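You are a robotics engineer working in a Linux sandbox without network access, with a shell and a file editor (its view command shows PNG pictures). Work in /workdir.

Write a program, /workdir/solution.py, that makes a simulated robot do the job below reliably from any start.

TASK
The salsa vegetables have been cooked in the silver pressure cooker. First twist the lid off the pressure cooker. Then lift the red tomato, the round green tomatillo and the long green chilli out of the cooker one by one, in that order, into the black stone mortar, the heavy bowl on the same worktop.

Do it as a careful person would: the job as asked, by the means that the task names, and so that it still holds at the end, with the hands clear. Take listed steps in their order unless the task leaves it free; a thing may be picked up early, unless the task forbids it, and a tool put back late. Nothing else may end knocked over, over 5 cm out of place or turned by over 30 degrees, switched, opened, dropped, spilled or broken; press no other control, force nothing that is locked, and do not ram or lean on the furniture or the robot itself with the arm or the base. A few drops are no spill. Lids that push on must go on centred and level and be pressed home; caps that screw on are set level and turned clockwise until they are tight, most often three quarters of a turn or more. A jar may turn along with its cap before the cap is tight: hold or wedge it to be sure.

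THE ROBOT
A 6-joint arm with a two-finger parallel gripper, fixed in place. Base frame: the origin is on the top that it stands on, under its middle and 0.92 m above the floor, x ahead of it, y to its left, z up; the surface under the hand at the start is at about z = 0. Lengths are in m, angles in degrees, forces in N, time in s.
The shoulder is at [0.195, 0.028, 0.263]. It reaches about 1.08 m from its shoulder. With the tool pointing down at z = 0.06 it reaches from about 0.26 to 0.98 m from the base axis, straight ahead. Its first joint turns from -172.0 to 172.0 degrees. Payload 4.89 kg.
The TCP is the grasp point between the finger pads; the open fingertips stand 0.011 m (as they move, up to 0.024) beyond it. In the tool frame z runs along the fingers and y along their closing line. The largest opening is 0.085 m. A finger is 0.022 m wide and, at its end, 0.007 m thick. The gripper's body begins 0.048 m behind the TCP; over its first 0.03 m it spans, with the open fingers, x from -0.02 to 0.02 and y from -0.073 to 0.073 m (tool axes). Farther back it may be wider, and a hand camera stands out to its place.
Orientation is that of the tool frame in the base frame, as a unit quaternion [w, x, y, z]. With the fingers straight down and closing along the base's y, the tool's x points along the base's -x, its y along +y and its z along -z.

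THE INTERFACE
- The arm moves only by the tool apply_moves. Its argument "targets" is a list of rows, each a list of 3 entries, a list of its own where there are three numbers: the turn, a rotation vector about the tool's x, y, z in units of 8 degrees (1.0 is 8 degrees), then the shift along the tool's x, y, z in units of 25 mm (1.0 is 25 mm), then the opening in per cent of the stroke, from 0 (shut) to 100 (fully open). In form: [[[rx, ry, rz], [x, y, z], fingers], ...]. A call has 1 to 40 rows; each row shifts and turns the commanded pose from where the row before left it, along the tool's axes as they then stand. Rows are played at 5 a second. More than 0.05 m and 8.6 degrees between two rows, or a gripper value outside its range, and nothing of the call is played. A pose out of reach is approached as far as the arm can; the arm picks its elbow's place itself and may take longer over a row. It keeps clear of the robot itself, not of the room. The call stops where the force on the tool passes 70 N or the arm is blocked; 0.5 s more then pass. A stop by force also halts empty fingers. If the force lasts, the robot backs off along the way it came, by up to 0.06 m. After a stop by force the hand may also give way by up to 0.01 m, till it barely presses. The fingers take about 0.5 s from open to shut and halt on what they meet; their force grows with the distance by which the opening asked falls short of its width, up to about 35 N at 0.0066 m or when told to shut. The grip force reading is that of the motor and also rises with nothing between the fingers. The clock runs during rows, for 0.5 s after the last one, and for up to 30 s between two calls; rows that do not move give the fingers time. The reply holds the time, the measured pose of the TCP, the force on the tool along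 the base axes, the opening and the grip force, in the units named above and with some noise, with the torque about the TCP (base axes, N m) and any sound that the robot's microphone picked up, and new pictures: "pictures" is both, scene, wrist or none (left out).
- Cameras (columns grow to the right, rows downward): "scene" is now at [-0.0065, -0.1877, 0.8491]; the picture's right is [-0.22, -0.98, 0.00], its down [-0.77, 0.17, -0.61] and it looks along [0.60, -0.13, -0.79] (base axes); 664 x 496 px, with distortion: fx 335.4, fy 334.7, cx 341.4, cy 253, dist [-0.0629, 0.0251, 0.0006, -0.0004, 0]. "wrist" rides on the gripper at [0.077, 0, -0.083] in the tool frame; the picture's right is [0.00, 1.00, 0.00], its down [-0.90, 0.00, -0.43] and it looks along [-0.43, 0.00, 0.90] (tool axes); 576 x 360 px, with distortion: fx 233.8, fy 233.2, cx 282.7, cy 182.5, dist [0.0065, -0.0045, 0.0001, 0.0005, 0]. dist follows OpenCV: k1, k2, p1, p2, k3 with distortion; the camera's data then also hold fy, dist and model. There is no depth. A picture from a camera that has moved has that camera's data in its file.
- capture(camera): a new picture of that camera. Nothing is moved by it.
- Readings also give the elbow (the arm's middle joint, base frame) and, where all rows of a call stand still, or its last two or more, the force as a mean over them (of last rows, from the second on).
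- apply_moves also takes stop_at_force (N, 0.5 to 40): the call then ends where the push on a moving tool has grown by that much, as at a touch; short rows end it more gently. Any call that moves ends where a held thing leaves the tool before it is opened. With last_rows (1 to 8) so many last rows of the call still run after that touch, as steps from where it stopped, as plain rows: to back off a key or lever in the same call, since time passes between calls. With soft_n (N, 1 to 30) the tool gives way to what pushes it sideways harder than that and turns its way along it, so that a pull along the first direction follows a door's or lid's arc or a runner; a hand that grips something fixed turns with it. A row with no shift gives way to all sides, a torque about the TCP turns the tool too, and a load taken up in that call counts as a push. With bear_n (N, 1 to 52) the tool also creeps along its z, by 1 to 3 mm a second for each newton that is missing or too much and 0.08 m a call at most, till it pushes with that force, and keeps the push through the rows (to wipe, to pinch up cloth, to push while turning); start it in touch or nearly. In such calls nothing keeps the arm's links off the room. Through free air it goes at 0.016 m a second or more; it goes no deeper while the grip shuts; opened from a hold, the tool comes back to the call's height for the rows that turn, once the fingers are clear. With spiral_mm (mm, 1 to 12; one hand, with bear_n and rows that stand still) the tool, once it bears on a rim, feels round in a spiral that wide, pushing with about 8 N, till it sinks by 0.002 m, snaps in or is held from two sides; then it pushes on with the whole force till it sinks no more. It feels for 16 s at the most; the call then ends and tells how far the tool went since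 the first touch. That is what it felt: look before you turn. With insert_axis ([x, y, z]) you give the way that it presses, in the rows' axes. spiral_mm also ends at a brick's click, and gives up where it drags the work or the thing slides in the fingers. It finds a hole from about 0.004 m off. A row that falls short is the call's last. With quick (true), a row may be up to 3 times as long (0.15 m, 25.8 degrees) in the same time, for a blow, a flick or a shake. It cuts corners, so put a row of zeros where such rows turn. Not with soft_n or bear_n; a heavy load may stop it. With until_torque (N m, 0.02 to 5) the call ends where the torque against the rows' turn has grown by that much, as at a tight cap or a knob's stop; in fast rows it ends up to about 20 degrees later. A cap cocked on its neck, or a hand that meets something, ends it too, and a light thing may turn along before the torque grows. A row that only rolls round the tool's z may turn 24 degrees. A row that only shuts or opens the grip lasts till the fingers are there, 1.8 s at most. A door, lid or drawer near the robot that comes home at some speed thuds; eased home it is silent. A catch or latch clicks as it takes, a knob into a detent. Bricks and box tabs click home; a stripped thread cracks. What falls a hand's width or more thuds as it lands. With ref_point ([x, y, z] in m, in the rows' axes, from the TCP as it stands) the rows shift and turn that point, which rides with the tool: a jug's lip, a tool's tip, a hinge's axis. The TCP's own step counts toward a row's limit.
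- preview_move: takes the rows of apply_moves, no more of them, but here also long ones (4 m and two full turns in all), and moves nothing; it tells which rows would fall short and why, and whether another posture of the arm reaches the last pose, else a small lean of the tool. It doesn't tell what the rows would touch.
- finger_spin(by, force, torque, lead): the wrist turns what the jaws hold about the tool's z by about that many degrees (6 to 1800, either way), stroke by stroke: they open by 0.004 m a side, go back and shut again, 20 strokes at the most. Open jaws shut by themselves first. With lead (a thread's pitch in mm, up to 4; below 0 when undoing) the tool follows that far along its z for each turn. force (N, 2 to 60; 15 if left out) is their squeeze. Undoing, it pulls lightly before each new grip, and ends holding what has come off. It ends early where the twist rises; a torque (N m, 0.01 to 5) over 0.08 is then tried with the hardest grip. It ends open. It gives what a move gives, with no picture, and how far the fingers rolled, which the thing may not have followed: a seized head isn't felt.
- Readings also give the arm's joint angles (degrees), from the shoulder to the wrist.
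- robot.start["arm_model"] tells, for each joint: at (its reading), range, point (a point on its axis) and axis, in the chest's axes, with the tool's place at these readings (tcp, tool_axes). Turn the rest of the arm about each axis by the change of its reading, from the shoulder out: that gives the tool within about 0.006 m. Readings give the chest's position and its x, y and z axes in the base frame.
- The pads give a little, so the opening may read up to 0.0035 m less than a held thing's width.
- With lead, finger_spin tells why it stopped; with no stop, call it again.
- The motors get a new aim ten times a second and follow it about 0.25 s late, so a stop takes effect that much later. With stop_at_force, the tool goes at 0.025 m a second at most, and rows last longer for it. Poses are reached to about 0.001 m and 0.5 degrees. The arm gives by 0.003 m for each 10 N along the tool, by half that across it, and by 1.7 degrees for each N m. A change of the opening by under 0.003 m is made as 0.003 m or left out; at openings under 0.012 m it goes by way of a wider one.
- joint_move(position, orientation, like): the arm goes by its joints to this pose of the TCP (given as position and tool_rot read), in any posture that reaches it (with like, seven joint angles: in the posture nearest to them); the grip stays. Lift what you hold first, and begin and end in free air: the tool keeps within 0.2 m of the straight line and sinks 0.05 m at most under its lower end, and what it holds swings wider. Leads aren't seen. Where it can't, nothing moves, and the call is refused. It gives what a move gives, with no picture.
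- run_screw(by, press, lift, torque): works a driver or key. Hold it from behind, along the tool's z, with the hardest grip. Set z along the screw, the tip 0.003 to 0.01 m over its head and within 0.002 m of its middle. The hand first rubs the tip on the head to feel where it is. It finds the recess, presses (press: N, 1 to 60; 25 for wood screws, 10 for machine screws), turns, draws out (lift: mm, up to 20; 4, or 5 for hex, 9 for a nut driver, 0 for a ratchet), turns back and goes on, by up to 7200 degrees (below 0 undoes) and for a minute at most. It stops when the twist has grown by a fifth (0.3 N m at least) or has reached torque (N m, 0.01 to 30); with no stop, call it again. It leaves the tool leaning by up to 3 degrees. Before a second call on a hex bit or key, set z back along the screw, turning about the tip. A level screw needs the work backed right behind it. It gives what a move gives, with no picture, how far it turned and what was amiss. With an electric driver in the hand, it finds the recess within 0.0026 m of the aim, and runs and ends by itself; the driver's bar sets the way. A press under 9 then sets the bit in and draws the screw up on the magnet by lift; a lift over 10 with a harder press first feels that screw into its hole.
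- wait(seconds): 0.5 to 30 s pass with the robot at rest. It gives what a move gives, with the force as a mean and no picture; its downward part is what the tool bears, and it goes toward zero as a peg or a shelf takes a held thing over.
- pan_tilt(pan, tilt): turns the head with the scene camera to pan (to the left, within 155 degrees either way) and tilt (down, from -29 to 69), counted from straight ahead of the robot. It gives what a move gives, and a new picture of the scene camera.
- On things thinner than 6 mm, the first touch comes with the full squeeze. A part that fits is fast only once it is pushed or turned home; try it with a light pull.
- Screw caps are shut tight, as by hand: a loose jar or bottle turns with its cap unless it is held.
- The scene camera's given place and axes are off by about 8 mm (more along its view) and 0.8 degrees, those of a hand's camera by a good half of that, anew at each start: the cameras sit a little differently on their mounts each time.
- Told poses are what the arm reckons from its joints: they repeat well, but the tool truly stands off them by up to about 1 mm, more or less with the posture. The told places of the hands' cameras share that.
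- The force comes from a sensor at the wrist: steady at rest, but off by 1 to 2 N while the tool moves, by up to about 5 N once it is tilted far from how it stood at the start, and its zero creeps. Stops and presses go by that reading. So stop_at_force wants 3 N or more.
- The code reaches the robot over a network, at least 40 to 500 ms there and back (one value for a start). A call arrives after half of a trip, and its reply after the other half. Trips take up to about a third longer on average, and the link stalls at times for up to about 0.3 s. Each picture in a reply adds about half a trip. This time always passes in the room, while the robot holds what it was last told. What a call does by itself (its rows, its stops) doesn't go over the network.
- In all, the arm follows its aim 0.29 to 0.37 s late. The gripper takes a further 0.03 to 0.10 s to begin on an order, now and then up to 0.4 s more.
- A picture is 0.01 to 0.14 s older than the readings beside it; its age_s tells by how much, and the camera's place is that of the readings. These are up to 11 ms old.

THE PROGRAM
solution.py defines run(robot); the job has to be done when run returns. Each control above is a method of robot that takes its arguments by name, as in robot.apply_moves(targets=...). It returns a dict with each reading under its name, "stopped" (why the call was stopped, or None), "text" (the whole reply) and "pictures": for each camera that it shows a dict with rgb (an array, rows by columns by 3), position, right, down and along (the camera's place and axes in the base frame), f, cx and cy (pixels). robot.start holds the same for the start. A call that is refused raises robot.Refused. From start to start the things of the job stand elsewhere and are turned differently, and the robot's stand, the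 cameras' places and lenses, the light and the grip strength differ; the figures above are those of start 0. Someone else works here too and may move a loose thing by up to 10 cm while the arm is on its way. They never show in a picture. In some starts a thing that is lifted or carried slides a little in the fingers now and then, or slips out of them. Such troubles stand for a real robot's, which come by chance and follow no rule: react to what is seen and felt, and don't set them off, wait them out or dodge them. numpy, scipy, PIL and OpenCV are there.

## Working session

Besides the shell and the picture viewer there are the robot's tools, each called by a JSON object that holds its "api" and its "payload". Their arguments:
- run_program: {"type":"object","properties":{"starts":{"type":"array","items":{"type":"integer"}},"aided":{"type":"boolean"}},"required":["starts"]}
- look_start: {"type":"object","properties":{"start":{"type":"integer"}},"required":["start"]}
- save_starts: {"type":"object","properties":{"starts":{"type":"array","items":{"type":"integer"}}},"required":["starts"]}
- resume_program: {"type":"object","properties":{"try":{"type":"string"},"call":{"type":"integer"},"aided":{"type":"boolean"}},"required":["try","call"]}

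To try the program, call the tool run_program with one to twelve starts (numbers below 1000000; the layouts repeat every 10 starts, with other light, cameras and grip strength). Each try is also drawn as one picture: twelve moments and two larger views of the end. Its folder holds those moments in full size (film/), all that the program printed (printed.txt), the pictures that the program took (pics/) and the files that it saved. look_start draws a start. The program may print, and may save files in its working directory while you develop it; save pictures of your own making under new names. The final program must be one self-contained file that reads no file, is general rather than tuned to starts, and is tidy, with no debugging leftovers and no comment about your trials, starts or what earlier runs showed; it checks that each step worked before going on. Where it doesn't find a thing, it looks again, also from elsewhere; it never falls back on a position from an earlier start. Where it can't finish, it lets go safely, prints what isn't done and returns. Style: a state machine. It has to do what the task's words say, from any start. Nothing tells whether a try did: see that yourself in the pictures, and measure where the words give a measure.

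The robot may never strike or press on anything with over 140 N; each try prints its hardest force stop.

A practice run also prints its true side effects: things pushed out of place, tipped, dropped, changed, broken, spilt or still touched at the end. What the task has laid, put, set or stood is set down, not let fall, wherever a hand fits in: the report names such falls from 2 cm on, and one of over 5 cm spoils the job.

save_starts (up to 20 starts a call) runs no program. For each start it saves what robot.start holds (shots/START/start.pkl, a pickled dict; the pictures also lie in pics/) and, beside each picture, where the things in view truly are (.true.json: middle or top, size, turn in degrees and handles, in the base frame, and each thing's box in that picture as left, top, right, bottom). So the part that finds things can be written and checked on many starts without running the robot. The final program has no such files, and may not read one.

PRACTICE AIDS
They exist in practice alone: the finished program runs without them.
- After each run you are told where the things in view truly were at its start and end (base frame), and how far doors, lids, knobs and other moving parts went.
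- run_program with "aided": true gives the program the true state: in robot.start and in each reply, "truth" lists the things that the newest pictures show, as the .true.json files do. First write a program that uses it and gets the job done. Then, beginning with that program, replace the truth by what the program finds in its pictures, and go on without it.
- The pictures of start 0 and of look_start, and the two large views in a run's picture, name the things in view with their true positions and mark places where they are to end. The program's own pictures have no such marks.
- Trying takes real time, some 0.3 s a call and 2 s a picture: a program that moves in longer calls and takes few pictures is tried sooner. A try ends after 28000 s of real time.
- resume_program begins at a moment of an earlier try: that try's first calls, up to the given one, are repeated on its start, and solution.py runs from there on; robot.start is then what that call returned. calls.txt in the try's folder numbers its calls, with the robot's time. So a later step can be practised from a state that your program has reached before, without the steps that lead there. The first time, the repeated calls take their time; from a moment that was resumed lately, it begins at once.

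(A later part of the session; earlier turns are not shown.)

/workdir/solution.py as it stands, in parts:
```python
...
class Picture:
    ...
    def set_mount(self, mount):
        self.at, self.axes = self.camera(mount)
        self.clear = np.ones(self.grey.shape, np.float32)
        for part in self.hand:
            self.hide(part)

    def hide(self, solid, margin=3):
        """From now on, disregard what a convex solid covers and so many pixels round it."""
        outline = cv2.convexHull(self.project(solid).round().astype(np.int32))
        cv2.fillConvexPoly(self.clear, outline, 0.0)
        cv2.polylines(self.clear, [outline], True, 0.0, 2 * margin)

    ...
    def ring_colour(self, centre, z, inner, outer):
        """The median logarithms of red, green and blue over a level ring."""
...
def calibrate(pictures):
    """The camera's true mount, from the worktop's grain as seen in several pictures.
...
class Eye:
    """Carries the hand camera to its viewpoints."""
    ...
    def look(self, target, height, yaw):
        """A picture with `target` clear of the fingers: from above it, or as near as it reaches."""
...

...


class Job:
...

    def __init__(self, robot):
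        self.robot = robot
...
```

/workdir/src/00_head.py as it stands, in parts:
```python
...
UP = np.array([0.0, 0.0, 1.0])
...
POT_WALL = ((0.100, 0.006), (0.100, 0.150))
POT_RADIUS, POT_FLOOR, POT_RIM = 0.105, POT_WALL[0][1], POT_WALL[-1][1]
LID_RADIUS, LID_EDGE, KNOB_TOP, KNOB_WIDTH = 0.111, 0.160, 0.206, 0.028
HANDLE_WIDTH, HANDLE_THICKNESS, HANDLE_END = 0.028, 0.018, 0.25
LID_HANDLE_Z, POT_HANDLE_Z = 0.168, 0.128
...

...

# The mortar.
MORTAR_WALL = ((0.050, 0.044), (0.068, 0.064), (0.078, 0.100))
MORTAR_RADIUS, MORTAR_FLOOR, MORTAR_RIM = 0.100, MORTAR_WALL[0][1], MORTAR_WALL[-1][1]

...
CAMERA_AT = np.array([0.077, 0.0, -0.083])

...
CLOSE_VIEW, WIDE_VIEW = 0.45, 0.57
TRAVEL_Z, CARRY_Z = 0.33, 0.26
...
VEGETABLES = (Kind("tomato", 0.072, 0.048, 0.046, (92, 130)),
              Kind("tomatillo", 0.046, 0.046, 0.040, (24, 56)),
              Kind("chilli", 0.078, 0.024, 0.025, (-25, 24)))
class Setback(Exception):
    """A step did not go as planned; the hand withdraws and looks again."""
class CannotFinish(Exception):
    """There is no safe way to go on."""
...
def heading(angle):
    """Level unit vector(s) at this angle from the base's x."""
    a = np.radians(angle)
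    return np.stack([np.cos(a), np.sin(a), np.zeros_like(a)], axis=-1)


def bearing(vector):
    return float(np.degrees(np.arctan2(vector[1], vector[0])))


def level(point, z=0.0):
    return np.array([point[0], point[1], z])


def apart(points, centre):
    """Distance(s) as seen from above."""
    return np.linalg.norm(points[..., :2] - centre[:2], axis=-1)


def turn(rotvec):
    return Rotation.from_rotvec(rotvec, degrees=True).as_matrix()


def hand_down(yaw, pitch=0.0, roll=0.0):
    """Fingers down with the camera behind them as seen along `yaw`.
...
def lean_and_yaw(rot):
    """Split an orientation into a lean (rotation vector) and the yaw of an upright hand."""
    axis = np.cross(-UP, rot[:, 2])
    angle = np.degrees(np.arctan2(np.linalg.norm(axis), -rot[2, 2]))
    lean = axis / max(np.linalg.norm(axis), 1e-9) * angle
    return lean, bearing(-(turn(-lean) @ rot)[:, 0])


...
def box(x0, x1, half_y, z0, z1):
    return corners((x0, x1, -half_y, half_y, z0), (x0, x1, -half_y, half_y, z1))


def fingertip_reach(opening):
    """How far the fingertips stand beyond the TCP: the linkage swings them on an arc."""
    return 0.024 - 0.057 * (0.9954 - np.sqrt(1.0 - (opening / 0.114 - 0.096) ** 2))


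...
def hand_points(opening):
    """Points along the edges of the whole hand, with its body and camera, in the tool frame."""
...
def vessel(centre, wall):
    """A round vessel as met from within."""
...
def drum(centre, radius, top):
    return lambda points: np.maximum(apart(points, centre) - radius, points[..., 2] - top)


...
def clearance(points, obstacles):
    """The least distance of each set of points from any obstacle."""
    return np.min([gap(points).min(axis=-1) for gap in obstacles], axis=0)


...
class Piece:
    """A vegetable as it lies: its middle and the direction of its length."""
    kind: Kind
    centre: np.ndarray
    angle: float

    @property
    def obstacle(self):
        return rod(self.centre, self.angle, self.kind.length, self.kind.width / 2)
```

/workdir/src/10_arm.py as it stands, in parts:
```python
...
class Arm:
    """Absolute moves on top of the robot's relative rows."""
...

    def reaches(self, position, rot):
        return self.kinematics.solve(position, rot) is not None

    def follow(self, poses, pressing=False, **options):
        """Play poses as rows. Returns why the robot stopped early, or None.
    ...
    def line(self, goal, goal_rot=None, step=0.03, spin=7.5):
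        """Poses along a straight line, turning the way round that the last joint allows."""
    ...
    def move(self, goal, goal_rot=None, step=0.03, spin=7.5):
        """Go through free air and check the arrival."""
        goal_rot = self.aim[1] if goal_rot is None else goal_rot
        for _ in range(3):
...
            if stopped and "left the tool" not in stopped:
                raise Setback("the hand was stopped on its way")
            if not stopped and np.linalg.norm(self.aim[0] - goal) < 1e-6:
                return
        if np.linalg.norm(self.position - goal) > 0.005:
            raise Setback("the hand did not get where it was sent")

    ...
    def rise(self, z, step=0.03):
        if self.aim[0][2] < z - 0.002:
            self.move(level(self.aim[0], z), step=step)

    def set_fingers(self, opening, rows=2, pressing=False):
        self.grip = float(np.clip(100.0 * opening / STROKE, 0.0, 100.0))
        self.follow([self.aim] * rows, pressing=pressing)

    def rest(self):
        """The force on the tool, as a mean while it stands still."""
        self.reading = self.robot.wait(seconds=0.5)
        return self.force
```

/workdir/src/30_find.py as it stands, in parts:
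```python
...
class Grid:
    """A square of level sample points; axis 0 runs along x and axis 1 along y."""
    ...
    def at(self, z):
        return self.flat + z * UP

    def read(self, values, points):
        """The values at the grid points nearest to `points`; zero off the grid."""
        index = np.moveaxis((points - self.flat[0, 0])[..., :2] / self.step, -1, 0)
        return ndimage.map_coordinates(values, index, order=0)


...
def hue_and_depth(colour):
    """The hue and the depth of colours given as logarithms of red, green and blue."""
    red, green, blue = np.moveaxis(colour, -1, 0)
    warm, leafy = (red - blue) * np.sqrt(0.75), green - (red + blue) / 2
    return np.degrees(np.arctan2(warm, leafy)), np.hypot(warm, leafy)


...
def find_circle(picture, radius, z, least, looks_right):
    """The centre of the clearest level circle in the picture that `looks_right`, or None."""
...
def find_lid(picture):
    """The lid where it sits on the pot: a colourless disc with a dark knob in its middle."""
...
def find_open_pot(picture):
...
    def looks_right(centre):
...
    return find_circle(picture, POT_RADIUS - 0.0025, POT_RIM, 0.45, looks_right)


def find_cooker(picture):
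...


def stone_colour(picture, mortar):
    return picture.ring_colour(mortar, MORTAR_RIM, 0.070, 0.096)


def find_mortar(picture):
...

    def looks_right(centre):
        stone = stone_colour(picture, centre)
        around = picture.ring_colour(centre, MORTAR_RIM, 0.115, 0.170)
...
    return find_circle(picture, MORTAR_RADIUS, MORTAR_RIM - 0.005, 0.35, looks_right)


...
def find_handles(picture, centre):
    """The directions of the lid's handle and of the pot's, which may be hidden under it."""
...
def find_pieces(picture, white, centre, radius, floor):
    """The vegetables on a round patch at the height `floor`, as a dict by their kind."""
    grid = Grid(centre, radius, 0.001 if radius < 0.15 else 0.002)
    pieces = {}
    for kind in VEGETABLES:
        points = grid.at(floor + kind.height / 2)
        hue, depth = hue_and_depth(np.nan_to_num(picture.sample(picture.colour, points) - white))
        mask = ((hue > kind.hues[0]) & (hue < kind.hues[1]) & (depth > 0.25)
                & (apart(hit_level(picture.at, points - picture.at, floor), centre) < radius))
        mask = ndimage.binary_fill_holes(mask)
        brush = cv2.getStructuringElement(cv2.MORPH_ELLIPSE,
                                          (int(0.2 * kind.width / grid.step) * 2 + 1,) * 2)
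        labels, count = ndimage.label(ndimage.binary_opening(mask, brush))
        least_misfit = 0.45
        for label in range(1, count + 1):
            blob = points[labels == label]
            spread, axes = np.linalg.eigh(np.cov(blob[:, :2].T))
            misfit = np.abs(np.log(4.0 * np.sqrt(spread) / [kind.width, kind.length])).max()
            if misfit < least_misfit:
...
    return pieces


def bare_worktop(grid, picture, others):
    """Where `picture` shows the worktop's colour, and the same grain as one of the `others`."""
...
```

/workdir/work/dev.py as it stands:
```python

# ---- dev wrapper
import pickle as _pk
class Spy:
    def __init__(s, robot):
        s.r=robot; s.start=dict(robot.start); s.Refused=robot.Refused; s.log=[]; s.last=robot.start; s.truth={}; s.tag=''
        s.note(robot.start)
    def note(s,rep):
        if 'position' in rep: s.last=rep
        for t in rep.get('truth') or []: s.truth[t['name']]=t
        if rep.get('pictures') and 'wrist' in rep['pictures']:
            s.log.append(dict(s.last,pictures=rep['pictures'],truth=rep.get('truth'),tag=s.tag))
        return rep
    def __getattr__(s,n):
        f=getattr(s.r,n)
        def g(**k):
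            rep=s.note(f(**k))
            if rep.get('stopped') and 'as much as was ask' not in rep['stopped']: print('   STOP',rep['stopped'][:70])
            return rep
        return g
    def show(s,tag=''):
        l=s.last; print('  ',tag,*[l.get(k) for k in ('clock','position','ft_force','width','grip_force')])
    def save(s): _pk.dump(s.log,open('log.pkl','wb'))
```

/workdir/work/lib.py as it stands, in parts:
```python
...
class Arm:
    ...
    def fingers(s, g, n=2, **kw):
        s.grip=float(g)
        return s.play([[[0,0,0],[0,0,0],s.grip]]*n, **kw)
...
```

```bash
cd /workdir && python - <<'EOF'
s=open('src/30_find.py').read()
s=s.replace('''    """The thin rim of the open pot, round a colourless floor."""
    def looks_right(centre):
        return hue_and_depth(picture.ring_colour(centre, POT_RIM, 0.0, 0.07))[1] < 0.35
    return find_circle(picture, POT_RADIUS - 0.0025, POT_RIM, 0.45, looks_right)


def find_cooker(picture):
    lid = find_lid(picture)
    return find_open_pot(picture) if lid is None else lid
''','''    """The thin rim of the open pot, round a mostly colourless inside."""
    def looks_right(centre):
        return hue_and_depth(picture.ring_colour(centre, POT_RIM, 0.03, 0.09))[1] < 0.5
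    return find_circle(picture, POT_RADIUS - 0.0025, POT_RIM, 0.45, looks_right)


def find_cooker(picture):
    pot = find_open_pot(picture)
    return find_lid(picture) if pot is None else pot
''')
s=s.replace('''def find_mortar(picture):
    """A colourless disc that is darker than the worktop round it."""
''','''def find_mortar(picture):
    """A colourless disc that is darker than the worktop round it and is not the open pot."""
    pot = find_open_pot(picture)

''').replace('''        return around.mean() - stone.mean() > 0.2 and hue_and_depth(stone)[1] < 0.3
''','''        return (around.mean() - stone.mean() > 0.2 and hue_and_depth(stone)[1] < 0.3
                and (pot is None or apart(centre, pot) > 0.15))
''')
s=s.replace('''                least_misfit = misfit
                pieces[kind] = Piece(kind, blob.mean(axis=0), bearing(axes[:, 1]))
''','''                least_misfit, angle, middle = misfit, bearing(axes[:, 1]), blob.mean(axis=0)
                along = (blob - middle) @ heading(angle)
                middle += (along.min() + along.max()) / 2 * heading(angle)
                pieces[kind] = Piece(kind, middle, angle)
''')
open('src/30_find.py','w').write(s)
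s=open('src/10_arm.py').read()
s=s.replace('''            stopped = self.follow(self.line(goal, goal_rot, step, spin))
''','''            poses = self.line(goal, goal_rot, step, spin)
            stopped = self.follow(poses + poses[-1:])
''')
s=s.replace('''    def reaches(self''','''    @property
    def squeeze(self):
        return float(self.reading["grip_force"])

    def reaches(self''')
s=s.replace("        self.lost_hold = False\n","").replace('''                self.lost_hold |= "left the tool" in stopped\n''','')
open('src/10_arm.py','w').write(s)
EOF
cat > src/40_plan.py <<'EOF'
# ---------------------------------------------------------------- planning

LEANS = np.array([(pitch, roll) for pitch in range(-40, 41, 5) for roll in range(-24, 25, 3)])
LEANED_HANDS = np.array([hand_down(0.0, pitch, roll) for pitch, roll in LEANS])


@dataclass
class Grasp:
    position: np.ndarray
    rot: np.ndarray
    opening: float
    span: float


def plan_grasp(arm, piece, floor, obstacles):
    """The grasp that best combines room for the hand, a deep hold and little lean."""
    kind, options = piece.kind, []
    if kind.length == kind.width:
        ways = [(skew, kind.width, 0.0) for skew in range(0, 180, 15)]
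    else:
        ways = [(skew, kind.width + 0.00025 * abs(skew), 0.0001 * abs(skew))
                for skew in (-30, -15, 0, 15, 30)]
        if kind.length + 0.012 < STROKE:
            ways.append((90, kind.length, 0.002))
    for skew, span, drawback in ways:
        opening = min(span + 0.018, STROKE)
        points = hand_points(opening) @ LEANED_HANDS.transpose(0, 2, 1)
        closed = hand_points(span) @ LEANED_HANDS.transpose(0, 2, 1)
        lowest = piece.centre[2] + np.minimum(points[..., 2].min(axis=1), closed[..., 2].min(axis=1))
        back = np.maximum(floor + 0.002 - lowest, 0.0) / -LEANED_HANDS[:, 2, 2]
        shallow = np.maximum(0.010 - (fingertip_reach(span) - back), 0.0)
        for yaw in (piece.angle + skew, piece.angle + skew + 180.0):
            spin = turn(yaw * UP)
            rots = spin @ LEANED_HANDS
            positions = piece.centre - back[:, None] * rots[:, :, 2]
            room = clearance(positions[:, None] + points @ spin.T, obstacles)
            merit = (np.minimum(room, 0.007) - 0.5 * shallow - drawback
                     - 0.00005 * np.abs(LEANS).sum(axis=1))
            options += [(merit[i], Grasp(positions[i], rots[i], opening, span))
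                        for i in np.flatnonzero(room > -0.004)]
    options.sort(key=lambda option: -option[0])
    for _, grasp in options[:600]:
        if all(arm.reaches(level(grasp.position, z), grasp.rot)
               for z in (grasp.position[2], CARRY_Z)):
            return grasp
    raise Setback(f"there is no room to grip the {kind.name}")


def plan_set_down(arm, kind, mortar, others):
    """A pose that lays the held vegetable low at the side of the mortar, close to the others.

    The hand stays upright with its camera towards the robot, away from what stands beyond.
    """
    gripped_by_ends = arm.width > (kind.length + kind.width) / 2 - 0.003
    obstacles = [vessel(mortar, MORTAR_WALL)] + [other.obstacle for other in others]
    grid = Grid(mortar, 0.044, 0.004)
    spots = grid.at(MORTAR_FLOOR + max(kind.height / 2, 0.022))[apart(grid.flat, mortar) < 0.045]
    liking = 0.05 * apart(spots, mortar) - 0.02 * sum(apart(spots, o.centre) for o in others)
    points, options = hand_points(min(arm.width + 0.012, STROKE)), []
    for swing in range(-70, 71, 10):
        yaw = bearing(mortar) + swing
        spine = np.outer([-0.5, 0.0, 0.5], (kind.length - kind.width)
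                         * heading(yaw + 90.0 * gripped_by_ends))
        room = np.minimum(clearance(spots[:, None] + points @ hand_down(yaw).T, obstacles),
                          clearance(spots[:, None] + spine, obstacles) - kind.width / 2)
        merit = np.minimum(room, 0.004) + liking - 0.000005 * abs(swing)
        options.append((merit.max(), spots[np.argmax(merit)], hand_down(yaw)))
    for _, spot, rot in sorted(options, key=lambda option: -option[0]):
        if all(arm.reaches(level(spot, z), rot) for z in (spot[2], CARRY_Z)):
            return spot, rot
    raise Setback("the mortar is out of reach")


def plan_lid_room(arm, grid, bare, cooker, handle):
    """The nearest place beside the cooker, and a handle direction, that is all bare worktop."""
    free = ndimage.distance_transform_edt(np.pad(bare, 1))[1:-1, 1:-1] * grid.step
    spots = grid.flat[::4, ::4].reshape(-1, 3)
    spots = spots[(grid.read(free, spots) > LID_RADIUS + 0.02)
                  & (apart(spots, cooker) > POT_RADIUS + LID_RADIUS + 0.05)]
    options = []
    for swing in range(-90, 91, 15):
        bar = np.outer(np.linspace(LID_RADIUS, HANDLE_END, 6), heading(handle + swing))
        fits = grid.read(free, spots[:, None] + bar).min(axis=1) > HANDLE_WIDTH / 2 + 0.02
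        options += [(apart(spot, cooker) + 0.001 * abs(swing), spot, handle + swing)
                    for spot in spots[fits]]
    for _, spot, angle in sorted(options, key=lambda option: option[0])[:200]:
        if all(arm.reaches(level(spot, z), hand_down(angle)) for z in (0.04, TRAVEL_Z)):
            return spot, angle
    return None


def pinch_pose(cooker, pot_handle, gap, roll, back=0.0):
    """The hand astride both handles, which stand `gap` apart, and leaning by `roll`."""
    angle = pot_handle + 0.6 * gap
    rot = hand_down(angle, roll=roll)
    between = cooker + PINCH_RADIUS * heading(angle) + (LID_HANDLE_Z + POT_HANDLE_Z) / 2 * UP
    return between + (0.003 - back) * rot[:, 2], rot


def pinched_gap(roll):
    """The angle between the handles once leaning jaws have lined them up along the fingers."""
    return np.degrees((LID_HANDLE_Z - POT_HANDLE_Z) * np.tan(np.radians(roll)) / PINCH_RADIUS)


EOF
cat > src/50_job.py <<'EOF'
# ---------------------------------------------------------------- the job

class Job:
    """The state machine: each state is a method that acts, checks and returns the next state."""

    def __init__(self, robot):
        self.robot = robot
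        self.arm = Arm(robot)
        self.eye = Eye(robot, self.arm)
        self.wide_pictures = []
        self.white = None
        self.cooker = self.mortar = None
        self.lid_handle = self.pot_handle = None
        self.gap_needed = RELEASE_GAP
        self.lid_room = None
        self.lid_off = False
        self.held = None
        self.waiting = list(VEGETABLES)

    def run(self):
        state, visits = self.survey, Counter()
        try:
            while state is not None:
                step = state.__name__, len(self.waiting)
                visits[step] += 1
                if visits[step] > 14:
                    raise CannotFinish(f"the step '{step[0]}' keeps failing")
                try:
                    state = state()
                except (Setback, self.robot.Refused) as setback:
                    print(f"Setback in '{step[0]}': {setback}.")
                    state = self.withdraw
            print("Done: the lid is off and the tomato, tomatillo and chilli are in the mortar.")
        except CannotFinish as reason:
            self.let_go()
            left = ["take the lid off"] * (not self.lid_off)
            left += [f"put the {kind.name} into the mortar" for kind in self.waiting]
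            print(f"Stopped, because {reason}. Not done: {', '.join(left)}.")

    # ---- looking

    def centre_on(self, finder, name, near, yaw):
        """Find a thing, from further off if need be; returns its place and a close picture."""
        views = [(near, CLOSE_VIEW, yaw), (near, WIDE_VIEW, yaw + 35.0),
                 (near, WIDE_VIEW, yaw - 35.0)] + SURVEY_VIEWS + FURTHER_VIEWS
        for target, height, facing in views:
            for _ in range(3):
                picture = self.eye.look(target, height, facing)
                centre = finder(picture)
                if centre is None:
                    break
                if height == CLOSE_VIEW and apart(centre, target) < 0.03:
                    return centre, picture
                target, height, facing = centre, CLOSE_VIEW, yaw
        raise CannotFinish(f"the {name} is not to be found")

    def survey(self):
        """Look over the worktop, calibrate the camera and find the cooker and the mortar."""
        self.arm.rise(TRAVEL_Z + 0.1)
        for views in [SURVEY_VIEWS] + [[view] for view in FURTHER_VIEWS]:
            self.wide_pictures += [self.eye.look(*view) for view in views]
            mount = calibrate(self.wide_pictures)
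            if mount is None:
                continue
            self.eye.mount = mount
            for picture in self.wide_pictures:
                picture.set_mount(mount)
                cooker, mortar = find_cooker(picture), find_mortar(picture)
                if cooker is not None:
                    self.cooker = cooker
                if mortar is not None:
                    stone = stone_colour(picture, mortar)
                    self.mortar, self.white = mortar, stone - stone.mean()
            if self.cooker is not None and self.mortar is not None:
                return self.inspect_cooker
        raise CannotFinish("the cooker and the mortar are not both to be found")

    # ---- the lid

    def inspect_cooker(self):
        """See how far the lid is turned, and choose what to do about it."""
        yaw = (bearing(self.cooker) if self.lid_handle is None
               else (self.lid_handle + self.pot_handle) / 2)
        self.cooker, picture = self.centre_on(find_cooker, "cooker", self.cooker, yaw)
        if find_open_pot(picture) is not None:
            self.lid_off = True
            return self.fetch
        self.lid_handle, self.pot_handle = find_handles(picture, self.cooker)
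        gap = self.lid_handle - self.pot_handle
        if gap >= self.gap_needed:
            return self.find_lid_room if self.lid_room is None else self.lift_lid
        return self.pinch_handles if gap < pinched_gap(PINCH_ROLLS[-1]) - 7.0 else self.twist_lid

    def pinch_handles(self):
        """Shut the jaws on both handles and lean the hand over, which shears them apart."""
        arm, gap = self.arm, self.lid_handle - self.pot_handle
        rolls = [roll for roll in PINCH_ROLLS if pinched_gap(roll) >= gap]

        def pose(gap, roll, back=0.0):
            return pinch_pose(self.cooker, self.pot_handle, gap, roll, back)

        arm.grip = 85.0
        arm.move(*pose(gap, rolls[0], 0.15))
        arm.move(*pose(gap, rolls[0], 0.10))
        if arm.feel(pose(gap, rolls[0])[0], 8.0, step=0.005):
            raise Setback("the fingers met something before they were round the handles")
        arm.set_fingers(0.0, rows=3, pressing=True)
        if not 0.022 < arm.width < 0.055:
            raise Setback("the handles are not between the fingers")
        for _ in range(3):
            rolls = [roll for roll in rolls if roll > np.degrees(np.arccos(-arm.aim[1][2, 2])) + 1]
            stopped = arm.follow([pose(pinched_gap(roll), roll) for roll in rolls], pressing=True)
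            if not stopped or "left the tool" not in stopped:
                break
        arm.set_fingers(0.064, rows=3, pressing=True)
        arm.move(arm.aim[0] - 0.04 * arm.aim[1][:, 2], step=0.02)
        arm.move(level(arm.aim[0], TRAVEL_Z), hand_down(self.lid_handle))
        return self.inspect_cooker

    def twist_lid(self):
        """Bear on the dome with spread fingers, which holds the pot fast, and turn the lid."""
        arm = self.arm
        still_to_go = self.gap_needed + 14.0 - (self.lid_handle - self.pot_handle)
        arm.grip = 100.0
        arm.move(level(self.cooker, KNOB_TOP + 0.05), hand_down(self.lid_handle + CLEAR_OF_VALVE))
        touched = (arm.feel(level(self.cooker, ON_DOME_Z + 0.012), 5.0, step=0.005)
                   or arm.feel(level(self.cooker, ON_DOME_Z - 0.012), 4.0, step=0.002))
        if not touched or abs(arm.position[2] - ON_DOME_Z) > 0.007:
            raise Setback("the fingers did not land on the lid's dome")
        arm.follow([arm.aim] * 8, bear_n=50.0)
        position, rot = arm.aim
        arm.follow([(position, turn(angle * UP) @ rot)
                    for angle in np.arange(2.0, still_to_go + 1.0, 2.0)], bear_n=50.0)
        arm.rise(arm.position[2] + 0.04, step=0.01)
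        return self.inspect_cooker

    def find_lid_room(self):
        """Choose bare worktop for the lid, and confirm it in a fresh picture."""
        grid = Grid(self.cooker, 0.65, 0.003)
        pictures = self.wide_pictures
        bare = np.any([bare_worktop(grid, picture, pictures[i + 1:])
                       for i, picture in enumerate(pictures[:-1])], axis=0)
        room = plan_lid_room(self.arm, grid, bare, self.cooker, self.lid_handle)
        views = [] if room is None else [(room[0] + 0.06 * heading(room[1]), WIDE_VIEW, room[1])]
        for view in views + SURVEY_VIEWS + FURTHER_VIEWS:
            picture = self.eye.look(*view)
            bare = bare_worktop(grid, picture, pictures)
            self.lid_room = plan_lid_room(self.arm, grid, bare, self.cooker, self.lid_handle)
            if self.lid_room is not None:
                return self.inspect_cooker
            pictures.append(picture)
        raise CannotFinish("there is no room on the worktop for the lid")

    def lift_lid(self):
        """Take the lid by its knob, after a small trial lift that shows whether it is free."""
        arm, knob = self.arm, level(self.cooker, KNOB_TOP + 0.001)
        arm.grip = 65.0
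        arm.move(knob + 0.05 * UP, hand_down(self.lid_handle))
        if arm.feel(knob, 5.0, step=0.005):
            raise Setback("the fingers met something above the knob")
        unloaded = arm.rest()[2]
        arm.set_fingers(0.0, rows=4)
        if abs(arm.width - KNOB_WIDTH) > 0.006:
            raise Setback("the knob is not between the fingers")
        arm.move(knob + 0.009 * UP, step=0.002)
        if unloaded - arm.rest()[2] > 1.7 * LID_WEIGHT:
            arm.move(knob, step=0.002)
            self.gap_needed = self.lid_handle - self.pot_handle + 4.0
            raise Setback("the lid is still locked")
        self.held, self.gap_needed = "lid", -np.inf
        return self.lay_lid_down

    def lay_lid_down(self):
        arm, (spot, angle) = self.arm, self.lid_room
        resting = KNOB_TOP - POT_RIM
        self.carry(level(arm.aim[0], KNOB_TOP + 0.045), step=0.01)
        self.carry(level(spot, KNOB_TOP + 0.045), hand_down(angle))
        self.carry(level(spot, resting + 0.04))
        self.set_down(level(spot, resting), 0.025, 4.0)
        return self.inspect_cooker

    # ---- holding things

    def check_hold(self):
        """Take up slack if the held thing has slid, and give it up if it is gone."""
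        arm = self.arm
        if self.held == "lid":
            holding = arm.width > KNOB_WIDTH / 2
        else:
            holding = arm.squeeze > GENTLE_GRIP / 2 or self.grip_gently(self.held)
        if not holding:
            self.held = None
            raise Setback("the load slipped out of the fingers")

    def carry(self, goal, rot=None, step=0.02):
        for _ in range(4):
            stopped = self.arm.follow(self.arm.line(goal, rot, step, spin=6.0))
            self.check_hold()
            if not stopped:
                return
            if "left the tool" not in stopped:
                break
        raise Setback("the load was stopped on its way")

    def set_down(self, goal, highest, force):
        """Lower the load until it rests, at most `highest` above `goal`, and let go of it."""
        arm = self.arm
        touched = arm.feel(goal - 0.012 * UP, force, step=0.002)
        self.check_hold()
        if not touched or arm.position[2] > goal[2] + highest:
            raise Setback("the load did not come to rest where it should")
        arm.set_fingers(arm.width + 0.012)
        self.held = None
        arm.rise(arm.aim[0][2] + 0.05, step=0.008)

    def grip_gently(self, kind):
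        """Close in small steps until the vegetable pushes back; False if it is not there."""
        arm = self.arm
        while arm.squeeze < GENTLE_GRIP:
            opening = arm.grip / 100.0 * STROKE - 0.0032
            if opening < 0.55 * kind.width:
                return False
            arm.set_fingers(opening, rows=1)
        return True

    # ---- the vegetables

    def fetch(self):
        """Look into the pot for the next vegetable and lift it out."""
        kind = self.waiting[0]
        for swing in (0.0, 40.0):
            self.cooker, picture = self.centre_on(find_open_pot, "open pot", self.cooker,
                                                  bearing(self.cooker) + swing)
            pieces = find_pieces(picture, self.white, self.cooker, POT_WALL[0][0], POT_FLOOR)
            if kind in pieces:
                return self.pick(pieces, POT_FLOOR, [vessel(self.cooker, POT_WALL)])
        return self.search_worktop

    def search_worktop(self):
        """The next vegetable is in neither vessel: look for it on the worktop."""
        kind = self.waiting[0]
        between = [(point, CLOSE_VIEW, bearing(point))
                   for point in np.linspace(self.cooker, self.mortar, 4)]
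        for target, height, yaw in between + SURVEY_VIEWS + FURTHER_VIEWS:
            pieces = find_pieces(self.eye.look(target, height, yaw), self.white, target, 0.4, 0.0)
            if kind not in pieces:
                continue
            near = level(pieces[kind].centre)
            pieces = find_pieces(self.eye.look(near, CLOSE_VIEW, bearing(near)),
                                 self.white, near, 0.1, 0.0)
            if kind in pieces and apart(near, self.mortar) < MORTAR_RADIUS:
                return self.check_mortar
            if kind in pieces and apart(near, self.cooker) > POT_RADIUS:
                return self.pick(pieces, 0.0, [drum(self.cooker, POT_RADIUS, POT_RIM),
                                               drum(self.mortar, MORTAR_RADIUS, MORTAR_RIM)])
        raise CannotFinish(f"the {kind.name} is not to be found")

    def pick(self, pieces, floor, obstacles):
        arm, kind = self.arm, self.waiting[0]
        obstacles += [piece.obstacle for piece in pieces.values() if piece.kind != kind]
        grasp = plan_grasp(arm, pieces[kind], floor, obstacles)
        arm.grip = 100.0 * grasp.opening / STROKE
        arm.move(level(grasp.position, CARRY_Z + 0.04), grasp.rot)
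        arm.move(level(grasp.position, POT_RIM + 0.05))
        if (arm.feel(grasp.position + 0.012 * UP, 6.0, step=0.005)
                or arm.feel(grasp.position, 4.0, step=0.002)):
            if arm.position[2] > grasp.position[2] + 0.005:
                raise Setback(f"the hand met something on its way down to the {kind.name}")
        arm.set_fingers(grasp.span + 0.002)
        if not self.grip_gently(kind):
            raise Setback(f"the {kind.name} is not between the fingers")
        self.held = kind
        self.carry(arm.aim[0] + 0.03 * UP, step=0.006)
        return self.deliver

    def deliver(self):
        """Carry the vegetable over the mortar, look where there is room and lay it there."""
        arm, kind = self.arm, self.held
        self.carry(level(arm.aim[0], max(CARRY_Z, arm.aim[0][2])))
        for z in (CARRY_Z, CARRY_Z, CARRY_Z + 0.1, CARRY_Z + 0.1, CARRY_Z + 0.15, CARRY_Z):
            yaw = bearing(self.mortar)
            self.carry(level(self.mortar, z), hand_down(yaw, 5.0))
            picture = self.eye.picture()
            picture.hide(arm.position + box(-0.03, 0.025, arm.width / 2, -0.02, 0.025) @ arm.rot.T)
            mortar = find_mortar(picture)
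            if mortar is not None:
                moved, self.mortar = apart(mortar, self.mortar) > 0.03, mortar
                if not moved:
                    break
        else:
            raise Setback("the mortar is not below the hand")
        others = find_pieces(picture, self.white, self.mortar, MORTAR_WALL[-1][0], MORTAR_FLOOR)
        spot, rot = plan_set_down(arm, kind, self.mortar, list(others.values()))
        self.carry(level(spot, CARRY_Z - 0.03), rot)
        self.carry(level(spot, MORTAR_RIM + 0.05))
        self.set_down(spot, 0.045, 3.0)
        return self.check_mortar

    def check_mortar(self):
        """See which vegetables lie in the mortar."""
        seen = set()
        for swing in (0.0, 40.0):
            self.mortar, picture = self.centre_on(find_mortar, "mortar", self.mortar,
                                                  bearing(self.mortar) + swing)
            seen |= set(find_pieces(picture, self.white, self.mortar, MORTAR_WALL[-1][0],
                                    MORTAR_FLOOR))
            if seen >= set(VEGETABLES) - set(self.waiting[1:]):
                break
        self.waiting = [kind for kind in VEGETABLES if kind not in seen]
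        return self.fetch if self.waiting else None

    # ---- when something has gone wrong

    def withdraw(self):
        """Go on with a load, or get the empty hand clear and start again from looking."""
        arm = self.arm
        if self.held is not None:
            return self.lay_lid_down if self.held == "lid" else self.deliver
        if arm.aim[0][2] < CARRY_Z:
            if arm.squeeze > GENTLE_GRIP / 2:
                arm.set_fingers(arm.width + 0.02)
            if apart(arm.position, self.cooker) > POT_RADIUS and arm.rot[2, 2] > -0.95:
                arm.move(arm.aim[0] - 0.03 * arm.aim[1][:, 2], step=0.01)
            arm.rise(CARRY_Z, step=0.015)
        if self.cooker is None or self.mortar is None:
            return self.survey
        return self.check_mortar if self.lid_off else self.inspect_cooker

    def let_go(self):
        """Set any load down where it is, and lift the hand clear."""
        arm = self.arm
        try:
            if self.held is not None:
                arm.feel(level(arm.aim[0], 0.015), 3.0)
            arm.set_fingers(arm.width + 0.012)
            arm.rise(TRAVEL_Z, step=0.015)
        except (Setback, self.robot.Refused) as setback:
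            print(f"The hand could not be lifted clear: {setback}.")


def run(robot):
    Job(robot).run()
EOF
python - <<'EOF'
s=open('/workdir/src/00_head.py').read()
s=s.replace('''LID_HANDLE_Z, POT_HANDLE_Z = 0.168, 0.128
''','''LID_HANDLE_Z, POT_HANDLE_Z = 0.168, 0.128
LID_WEIGHT = 6.0

# Opening it: where the handles are pinched and how far the hand then leans, the TCP's height
# with spread fingers on the dome, the hand's yaw from the lid's handle that keeps the fingers
# off the valve, and the angle between the handles at which the bayonet lets go.
PINCH_RADIUS, PINCH_ROLLS = 0.14, range(22, 53, 2)
ON_DOME_Z, CLEAR_OF_VALVE = 0.188, 30.0
RELEASE_GAP = 36.0
''').replace('''# The hand: its widest opening and its camera's place in the tool frame.
STROKE = 0.085
''','''# The hand: its widest opening, a grip that spares soft food, and its camera's place in it.
STROKE, GENTLE_GRIP = 0.085, 7.0
''')
open('/workdir/src/00_head.py','w').write(s)
s=open('/workdir/src/50_job.py').read()
s=s.replace('''class Job:''','''# Wide views as (target, camera height, yaw). The yaws vary for the sake of the calibration.
SURVEY_VIEWS = [(reach * heading(angle), WIDE_VIEW, angle + swing) for reach, angle, swing in
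                ((0.62, -40.0, -15.0), (0.55, -15.0, 45.0), (0.70, 12.0, 0.0), (0.60, -12.0, -35.0))]
FURTHER_VIEWS = [(reach * heading(angle), WIDE_VIEW, angle) for reach, angle in
                 ((0.78, -30.0), (0.45, -30.0), (0.60, -65.0), (0.45, 15.0), (0.65, 40.0))]


class Job:''',1)
open('/workdir/src/50_job.py','w').write(s)
EOF
cat > work/trace.py <<'EOF'

_Job=Job
def run(robot):
    import traceback, functools
    r=Spy(robot); job=Job(r)
    for n in 'survey inspect_cooker pinch_handles twist_lid find_lid_room lift_lid lay_lid_down fetch search_worktop deliver check_mortar withdraw'.split():
        def wrapit(f,n=n):
            @functools.wraps(f)
            def g():
                r.tag=n; print('>',n,r.last.get('clock'))
                out=f()
                if n=='inspect_cooker' and job.lid_handle is not None: print('   cooker',job.cooker.round(4),'lid %.1f pot %.1f gap %.1f'%(job.lid_handle,job.pot_handle,job.lid_handle-job.pot_handle))
                if n=='find_lid_room': print('   room',job.lid_room)
                return out
            return g
        setattr(job,n,wrapit(getattr(job,n)))
    g=globals()
    def spy(name,fmt):
        f=g[name]
        def w(*a):
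            o=f(*a); print('   ',name,fmt(o,a)); return o
        g[name]=w
    spy('plan_grasp',lambda o,a:(a[1].kind.name,a[1].centre.round(4).tolist(),round(a[1].angle),o.position.round(4).tolist(),[np.round(x).tolist() for x in lean_and_yaw(o.rot)],o.opening,round(float(clearance(o.position+hand_points(o.opening)@o.rot.T,a[3])),4)))
    spy('plan_set_down',lambda o,a:((o[0]-a[2]).round(3).tolist(),round(lean_and_yaw(o[1])[1]),[x.kind.name for x in a[3]]))
    sd=job.set_down; ff=job.arm.feel
    def feel(*a,**k):
        o=ff(*a,**k); r.show('feel %s'%o); return o
    job.arm.feel=feel
    gg=job.grip_gently
    def grip(k):
        o=gg(k); r.show('grip %s'%o); return o
    job.grip_gently=grip
    try: job.run()
    finally: r.save(); _pk.dump(job.eye.mount,open('mount.pkl','wb'))
EOF
sed -i "s/if rep.get('stopped'): print/if rep.get('stopped') and 'as much as was ask' not in rep['stopped']: print/" work/dev.py
cat > mk.sh <<'EOF'
#!/bin/sh
cd /workdir
if [ "$1" = final ]; then cat src/*.py > solution.py; else cat src/*.py work/dev.py work/trace.py > solution.py; fi
python -m py_compile solution.py && rm -rf __pycache__
EOF
chmod +x mk.sh && ./mk.sh && python work/t5.py | grep -c FALSE; python work/t5.py | grep -E "pot|over|mortar \(" | head -30
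```

```text
3
   pot0 ('cooker', [1.6, 2.2]) ('tomato', [1.8, -0.2], 3) ('tomatillo', [1.1, 0.9], 58) ('chilli', [-2.3, -0.3], 11)
   pot1 ('cooker', [2.2, 1.1]) ('tomato', [1.9, 0.7], 3) ('tomatillo', [2.0, 1.7], 43) ('chilli', [-1.9, -0.7], 11)
   pot2 ('cooker', [1.7, 0.9]) ('tomato', [2.5, 1.1], 3) ('tomatillo', [1.8, 1.9], 46) ('chilli', [-1.5, -0.2], 12)
   pot0 ('er lid', 'FALSE') ('cooker', [2.8, 1.5]) ('tomato', [2.4, -0.3], 3) ('tomatillo', [1.3, 0.8], 54) ('chilli', [-2.4, -1.7], 11)
   pot1 ('cooker', [3.0, 1.4]) ('tomato', [2.3, 0.4], 3) ('tomatillo', [2.3, 1.4], 44) ('chilli', [-2.1, -2.7], 11)
   pot2 ('cooker', [2.6, 1.0]) ('tomato', [2.5, 0.5], 3) ('tomatillo', [2.1, 0.8], 48) ('chilli', [-1.6, -1.5], 12)
   pot0 ('er lid', 'FALSE') ('cooker', [2.7, 0.7]) ('tomato', [1.6, -1.6], 3) ('tomatillo', [1.2, -0.4], 56) ('chilli', [-1.8, -3.0], 11)
   pot1 ('cooker', [3.2, -1.0]) ('tomato', [1.8, -0.6], 4) ('tomatillo', [2.3, 0.6], 43) ('chilli', [-2.1, -3.4], 12)
   pot2 ('cooker', [1.9, -0.9]) ('tomato', [1.9, -0.8], 4) ('tomatillo', [1.6, 0.0], 48) ('chilli', [-0.9, -2.0], 13)
   pot0 ('er lid', 'FALSE') ('cooker', [1.5, 0.4]) ('tomato', [2.4, -1.0], 3) ('tomatillo', [1.0, -0.1], 54) ('chilli', [-2.6, -1.3], 12)
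   pot1 ('cooker', [1.2, -0.3]) ('tomato', [2.4, -0.9], 5) ('tomatillo', [1.3, 0.4], 47) ('chilli', [-2.9, -2.9], 12)
   pot2 ('cooker', [1.2, -0.3]) ('tomato', [2.4, -0.4], 3) ('tomatillo', [1.4, 0.1], 43) ('chilli', [-3.0, -2.8], 11)
   pot ('cooker', [2.2, 1.6]) ('tomato', [1.7, -0.3], 3) ('tomatillo', [0.9, 1.1], 60) ('chilli', [-1.1, 1.0], 12)
   over ('mortar', [0.7, 1.6])
   mortar ('mortar', [1.5, 0.9]) ('tomato', [1.7, 1.8], -1)
   pot ('cooker', [2.3, 1.7]) ('tomatillo', [1.4, 1.0], 49) ('chilli', [-1.3, 0.5], 12)
   over ('mortar', [1.5, 1.8]) ('tomato', [-1.2, 1.6], 7)
   mortar ('mortar', [0.4, 1.4]) ('tomato', [3.3, 0.9], -9) ('tomatillo', [-1.0, 1.9], 43)
   pot ('cooker', [1.3, 1.5]) ('chilli', [-1.3, -0.8], 11)
   over ('mortar', [0.9, 1.7]) ('tomato', [3.8, -0.4], -18) ('tomatillo', [0.3, 1.2], -54)
   mortar ('mortar', [0.9, 0.5]) ('tomato', [3.5, -0.2], -11) ('tomatillo', [-0.3, 1.0], 38)
```

{"api": "run_program", "payload": {"starts": [3,2], "aided": true}}

```text
start 3: the program ran to its end; ended at 233 s after 109 calls; force stops 0; side effects: paper roll tipped; paper roll was pushed out of place; picture: runs/023_start3/film.png
truly, at the start (base frame, m): pressure cooker middle [0.534, -0.491, 0.075], turned 45.0 degrees; lava stone mortar middle [0.795, 0.118, 0.05], turned 139.0 degrees; pressure cooker lid middle [0.53, -0.488, 0.178], turned 45.0 degrees
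truly, at the end (base frame, m): pressure cooker middle [0.532, -0.489, 0.075], turned 41.0 degrees; lava stone mortar middle [0.795, 0.118, 0.05], turned 139.0 degrees; tomatillo middle [0.486, -0.436, 0.026], turned 41.0 degrees; jalapeno chilli middle [0.513, -0.468, 0.019], turned 41.0 degrees; pressure cooker lid middle [0.787, -0.293, 0.028], turned 100.0 degrees; paper towel roll middle [1.05, -0.35, 0.143], turned 42.0 degrees; lid middle [1.024, -0.483, 0.161], turned 43.0 degrees; tongs middle [0.742, -0.056, 0.015], turned 135.0 degrees; tortilla press lid middle [0.885, 0.008, 0.143], turned to 112.0 degrees (shut 0.0, open 112.0); bean jar middle [1.024, -0.483, 0.084], turned 43.0 degrees; steel bowl middle [0.937, -0.6, 0.082], turned 45.0 degrees
truly, parts that move: tortilla press lid turns from 0 (shut) to 112 (open) degrees: 112 at the start, 112 to 112 on the way, 112 at the end; tortilla press lever turns from 0 (shut) to 135 (open) degrees: 135 at the start, 135 to 135 on the way, 135 at the end
_lid_down 116.0
   feel True 124.3 [0.7203, -0.303, 0.0992] [-0.5, -0.3, -5.0] 0.0279 38.2
Setback in 'lay_lid_down': the load did not come to rest where it should.
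> withdraw 124.3
> lay_lid_down 124.3
   feel True 133.0 [0.7217, -0.3039, 0.0991] [-0.7, -0.3, -3.8] 0.0279 37.9
Setback in 'lay_lid_down': the load did not come to rest where it should.
> withdraw 133.0
> lay_lid_down 133.0
   feel True 141.3 [0.7208, -0.3038, 0.0986] [-0.5, 0.1, -4.4] 0.0279 37.8
Setback in 'lay_lid_down': the load did not come to rest where it should.
> withdraw 141.3
> lay_lid_down 141.3
   feel True 149.8 [0.7226, -0.3035, 0.0982] [-0.9, 0.4, -4.5] 0.0279 38.1
Setback in 'lay_lid_down': the load did not come to rest where it should.
> withdraw 149.8
> lay_lid_down 149.8
   feel True 158.2 [0.7213, -0.3036, 0.0981] [-0.8, -0.3, -5.2] 0.0279 38.1
Setback in 'lay_lid_down': the load did not come to rest where it should.
> withdraw 158.2
> lay_lid_down 158.2
   feel True 167.0 [0.7212, -0.3037, 0.0973] [-1.9, 1.3, -2.5] 0.0279 37.8
Setback in 'lay_lid_down': the load did not come to rest where it should.
> withdraw 167.0
> lay_lid_down 167.0
   feel True 175.8 [0.7211, -0.3035, 0.0966] [-0.9, 0.1, -5.2] 0.0279 37.7
Setback in 'lay_lid_down': the load did not come to rest where it should.
> withdraw 175.8
> lay_lid_down 175.8
   feel True 184.6 [0.7207, -0.3035, 0.0962] [-0.1, -0.3, -4.9] 0.0279 38.1
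Setback in 'lay_lid_down': the load did not come to rest where it should.
> withdraw 184.6
> lay_lid_down 184.6
   feel True 193.4 [0.7213, -0.3031, 0.0961] [-0.7, 0.5, -4.9] 0.0276 37.6
Setback in 'lay_lid_down': the load did not come to rest where it should.
> withdraw 193.4
> lay_lid_down 193.4
   feel True 202.3 [0.7219, -0.3028, 0.0948] [-0.7, 0.1, -5.2] 0.0276 37.5
Setback in 'lay_lid_down': the load did not come to rest where it should.
> withdraw 202.3
> lay_lid_down 202.3
   feel True 211.9 [0.721, -0.3045, 0.0902] [-0.8, 0.5, -5.2] 0.0276 38.0
Setback in 'lay_lid_down': the load did not come to rest where it should.
> withdraw 211.9
> lay_lid_down 211.9
   feel True 222.1 [0.7219, -0.3043, 0.0843] [-0.5, -0.8, -5.5] 0.0276 37.7
Setback in 'lay_lid_down': the load did not come to rest where it should.
> withdraw 222.1
   feel True 225.0 [0.7213, -0.3044, 0.0584] [0.8, -0.6, -4.0] 0.0272 37.6
Stopped, because the step 'lay_lid_down' keeps failing. Not done: take the lid off, put the tomato into the mortar, put the tomatillo into the mortar, put the chilli into the mortar.

start 2: the program ran to its end; ended at 316 s after 144 calls; force stops 0; side effects: none; picture: runs/023_start2/film.png
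truly, at the start (base frame, m): pressure cooker middle [0.569, -0.527, 0.075], turned 45.0 degrees; lava stone mortar middle [0.838, 0.073, 0.05], turned -43.0 degrees; pressure cooker lid middle [0.565, -0.523, 0.178], turned 45.0 degrees
truly, at the end (base frame, m): pressure cooker middle [0.569, -0.528, 0.075], turned 46.0 degrees; plum tomato middle [0.842, 0.07, 0.067], turned -93.0 degrees; lava stone mortar middle [0.838, 0.073, 0.05], turned -43.0 degrees; tomatillo middle [0.799, 0.076, 0.064], turned 96.0 degrees; jalapeno chilli middle [0.859, 0.029, 0.062], turned -142.0 degrees; tortilla press lid middle [0.921, -0.026, 0.143], turned to 112.0 degrees (shut 0.0, open 112.0); serrano chilli middle [0.977, 0.155, 0.008], turned 61.0 degrees; stone pestle middle [0.665, 0.17, 0.052], turned 45.0 degrees; serrano chilli middle [1.0, 0.131, 0.008], turned 53.0 degrees; tongs middle [0.777, -0.091, 0.015], turned 135.0 degrees; tortilla press middle [1.014, -0.123, 0.025], turned 45.0 degrees
truly, parts that move: tortilla press lid turns from 0 (shut) to 112 (open) degrees: 112 at the start, 112 to 112 on the way, 112 at the end
plan_grasp ('tomatillo', [0.5194, -0.4805, 0.026], 103, [0.5197, -0.4808, 0.0304], [[4.0, 3.0, -0.0], -47.0], 0.064, 0.0122)
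   feel False 173.1 [0.5184, -0.4808, 0.0434] [-0.1, -0.1, 0.4] 0.064 0.0
   feel False 174.9 [0.5184, -0.4809, 0.0312] [-0.3, -0.1, 0.3] 0.064 0.0
   grip True 179.6 [0.5184, -0.4809, 0.0317] [-0.2, 0.0, 1.2] 0.0429 12.1
> deliver 181.2
    plan_set_down ([-0.04, 0.004, 0.066], -5, ['tomato'])
   feel True 203.0 [0.7986, 0.0756, 0.071] [-0.1, 0.1, 0.9] 0.0425 11.3
> check_mortar 206.6
> fetch 210.3
    plan_grasp ('chilli', [0.5467, -0.5109, 0.0185], 57, [0.5426, -0.5083, 0.0366], [[-8.0, -13.0, 0.0], -123.0], 0.041999999999999996, 0.008)
   feel False 228.5 [0.5404, -0.5074, 0.049] [0.4, -1.0, 0.9] 0.0421 0.0
   feel False 230.6 [0.5431, -0.5084, 0.0374] [0.6, -0.9, 0.7] 0.0421 0.1
   grip True 234.2 [0.5431, -0.5085, 0.0376] [0.5, -0.7, 1.3] 0.0226 7.5
> deliver 235.8
    plan_set_down ([0.0, 0.028, 0.066], -55, ['tomato', 'tomatillo'])
   feel True 254.0 [0.8395, 0.0991, 0.1271] [-0.6, 0.1, 0.3] 0.0215 6.2
Setback in 'deliver': the load did not come to rest where it should.
> withdraw 254.0
> deliver 254.0
    plan_set_down ([0.0, 0.028, 0.066], -55, ['tomato', 'tomatillo'])
   feel True 267.0 [0.8395, 0.1005, 0.1291] [-0.5, -0.2, 0.5] 0.0215 5.4
Setback in 'deliver': the load did not come to rest where it should.
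> withdraw 267.0
> deliver 267.0
    plan_set_down ([0.008, -0.016, 0.066], 25, ['tomatillo'])
   feel True 278.9 [0.8472, 0.0569, 0.1299] [-0.4, -0.1, 1.2] 0.0215 5.7
Setback in 'deliver': the load did not come to rest where it should.
> withdraw 278.9
> deliver 278.9
    plan_set_down ([0.008, -0.016, 0.066], 25, ['tomatillo'])
   feel True 289.2 [0.8471, 0.0556, 0.132] [-0.5, 0.1, 0.4] 0.0215 5.6
Setback in 'deliver': the load did not come to rest where it should.
> withdraw 289.2
> deliver 289.2
    plan_set_down ([0.0, 0.028, 0.066], -55, ['tomato', 'tomatillo'])
   feel True 301.1 [0.8391, 0.0999, 0.1301] [-0.3, 0.0, 0.8] 0.0211 4.4
Setback in 'deliver': the load did not come to rest where it should.
> withdraw 301.1
> deliver 301.1
    plan_set_down ([0.008, -0.016, 0.066], 25, ['tomatillo'])
   STOP stopped in row 4: the held thing left the tool; the commanded pose is 
   grip False 310.8 [0.8471, 0.0553, 0.1503] [-0.6, 0.0, 1.1] 0.0164 0.1
Setback in 'deliver': the load slipped out of the fingers.
> withdraw 310.8
> check_mortar 313.2
Done: the lid is off and the tomato, tomatillo and chilli are in the mortar.
```

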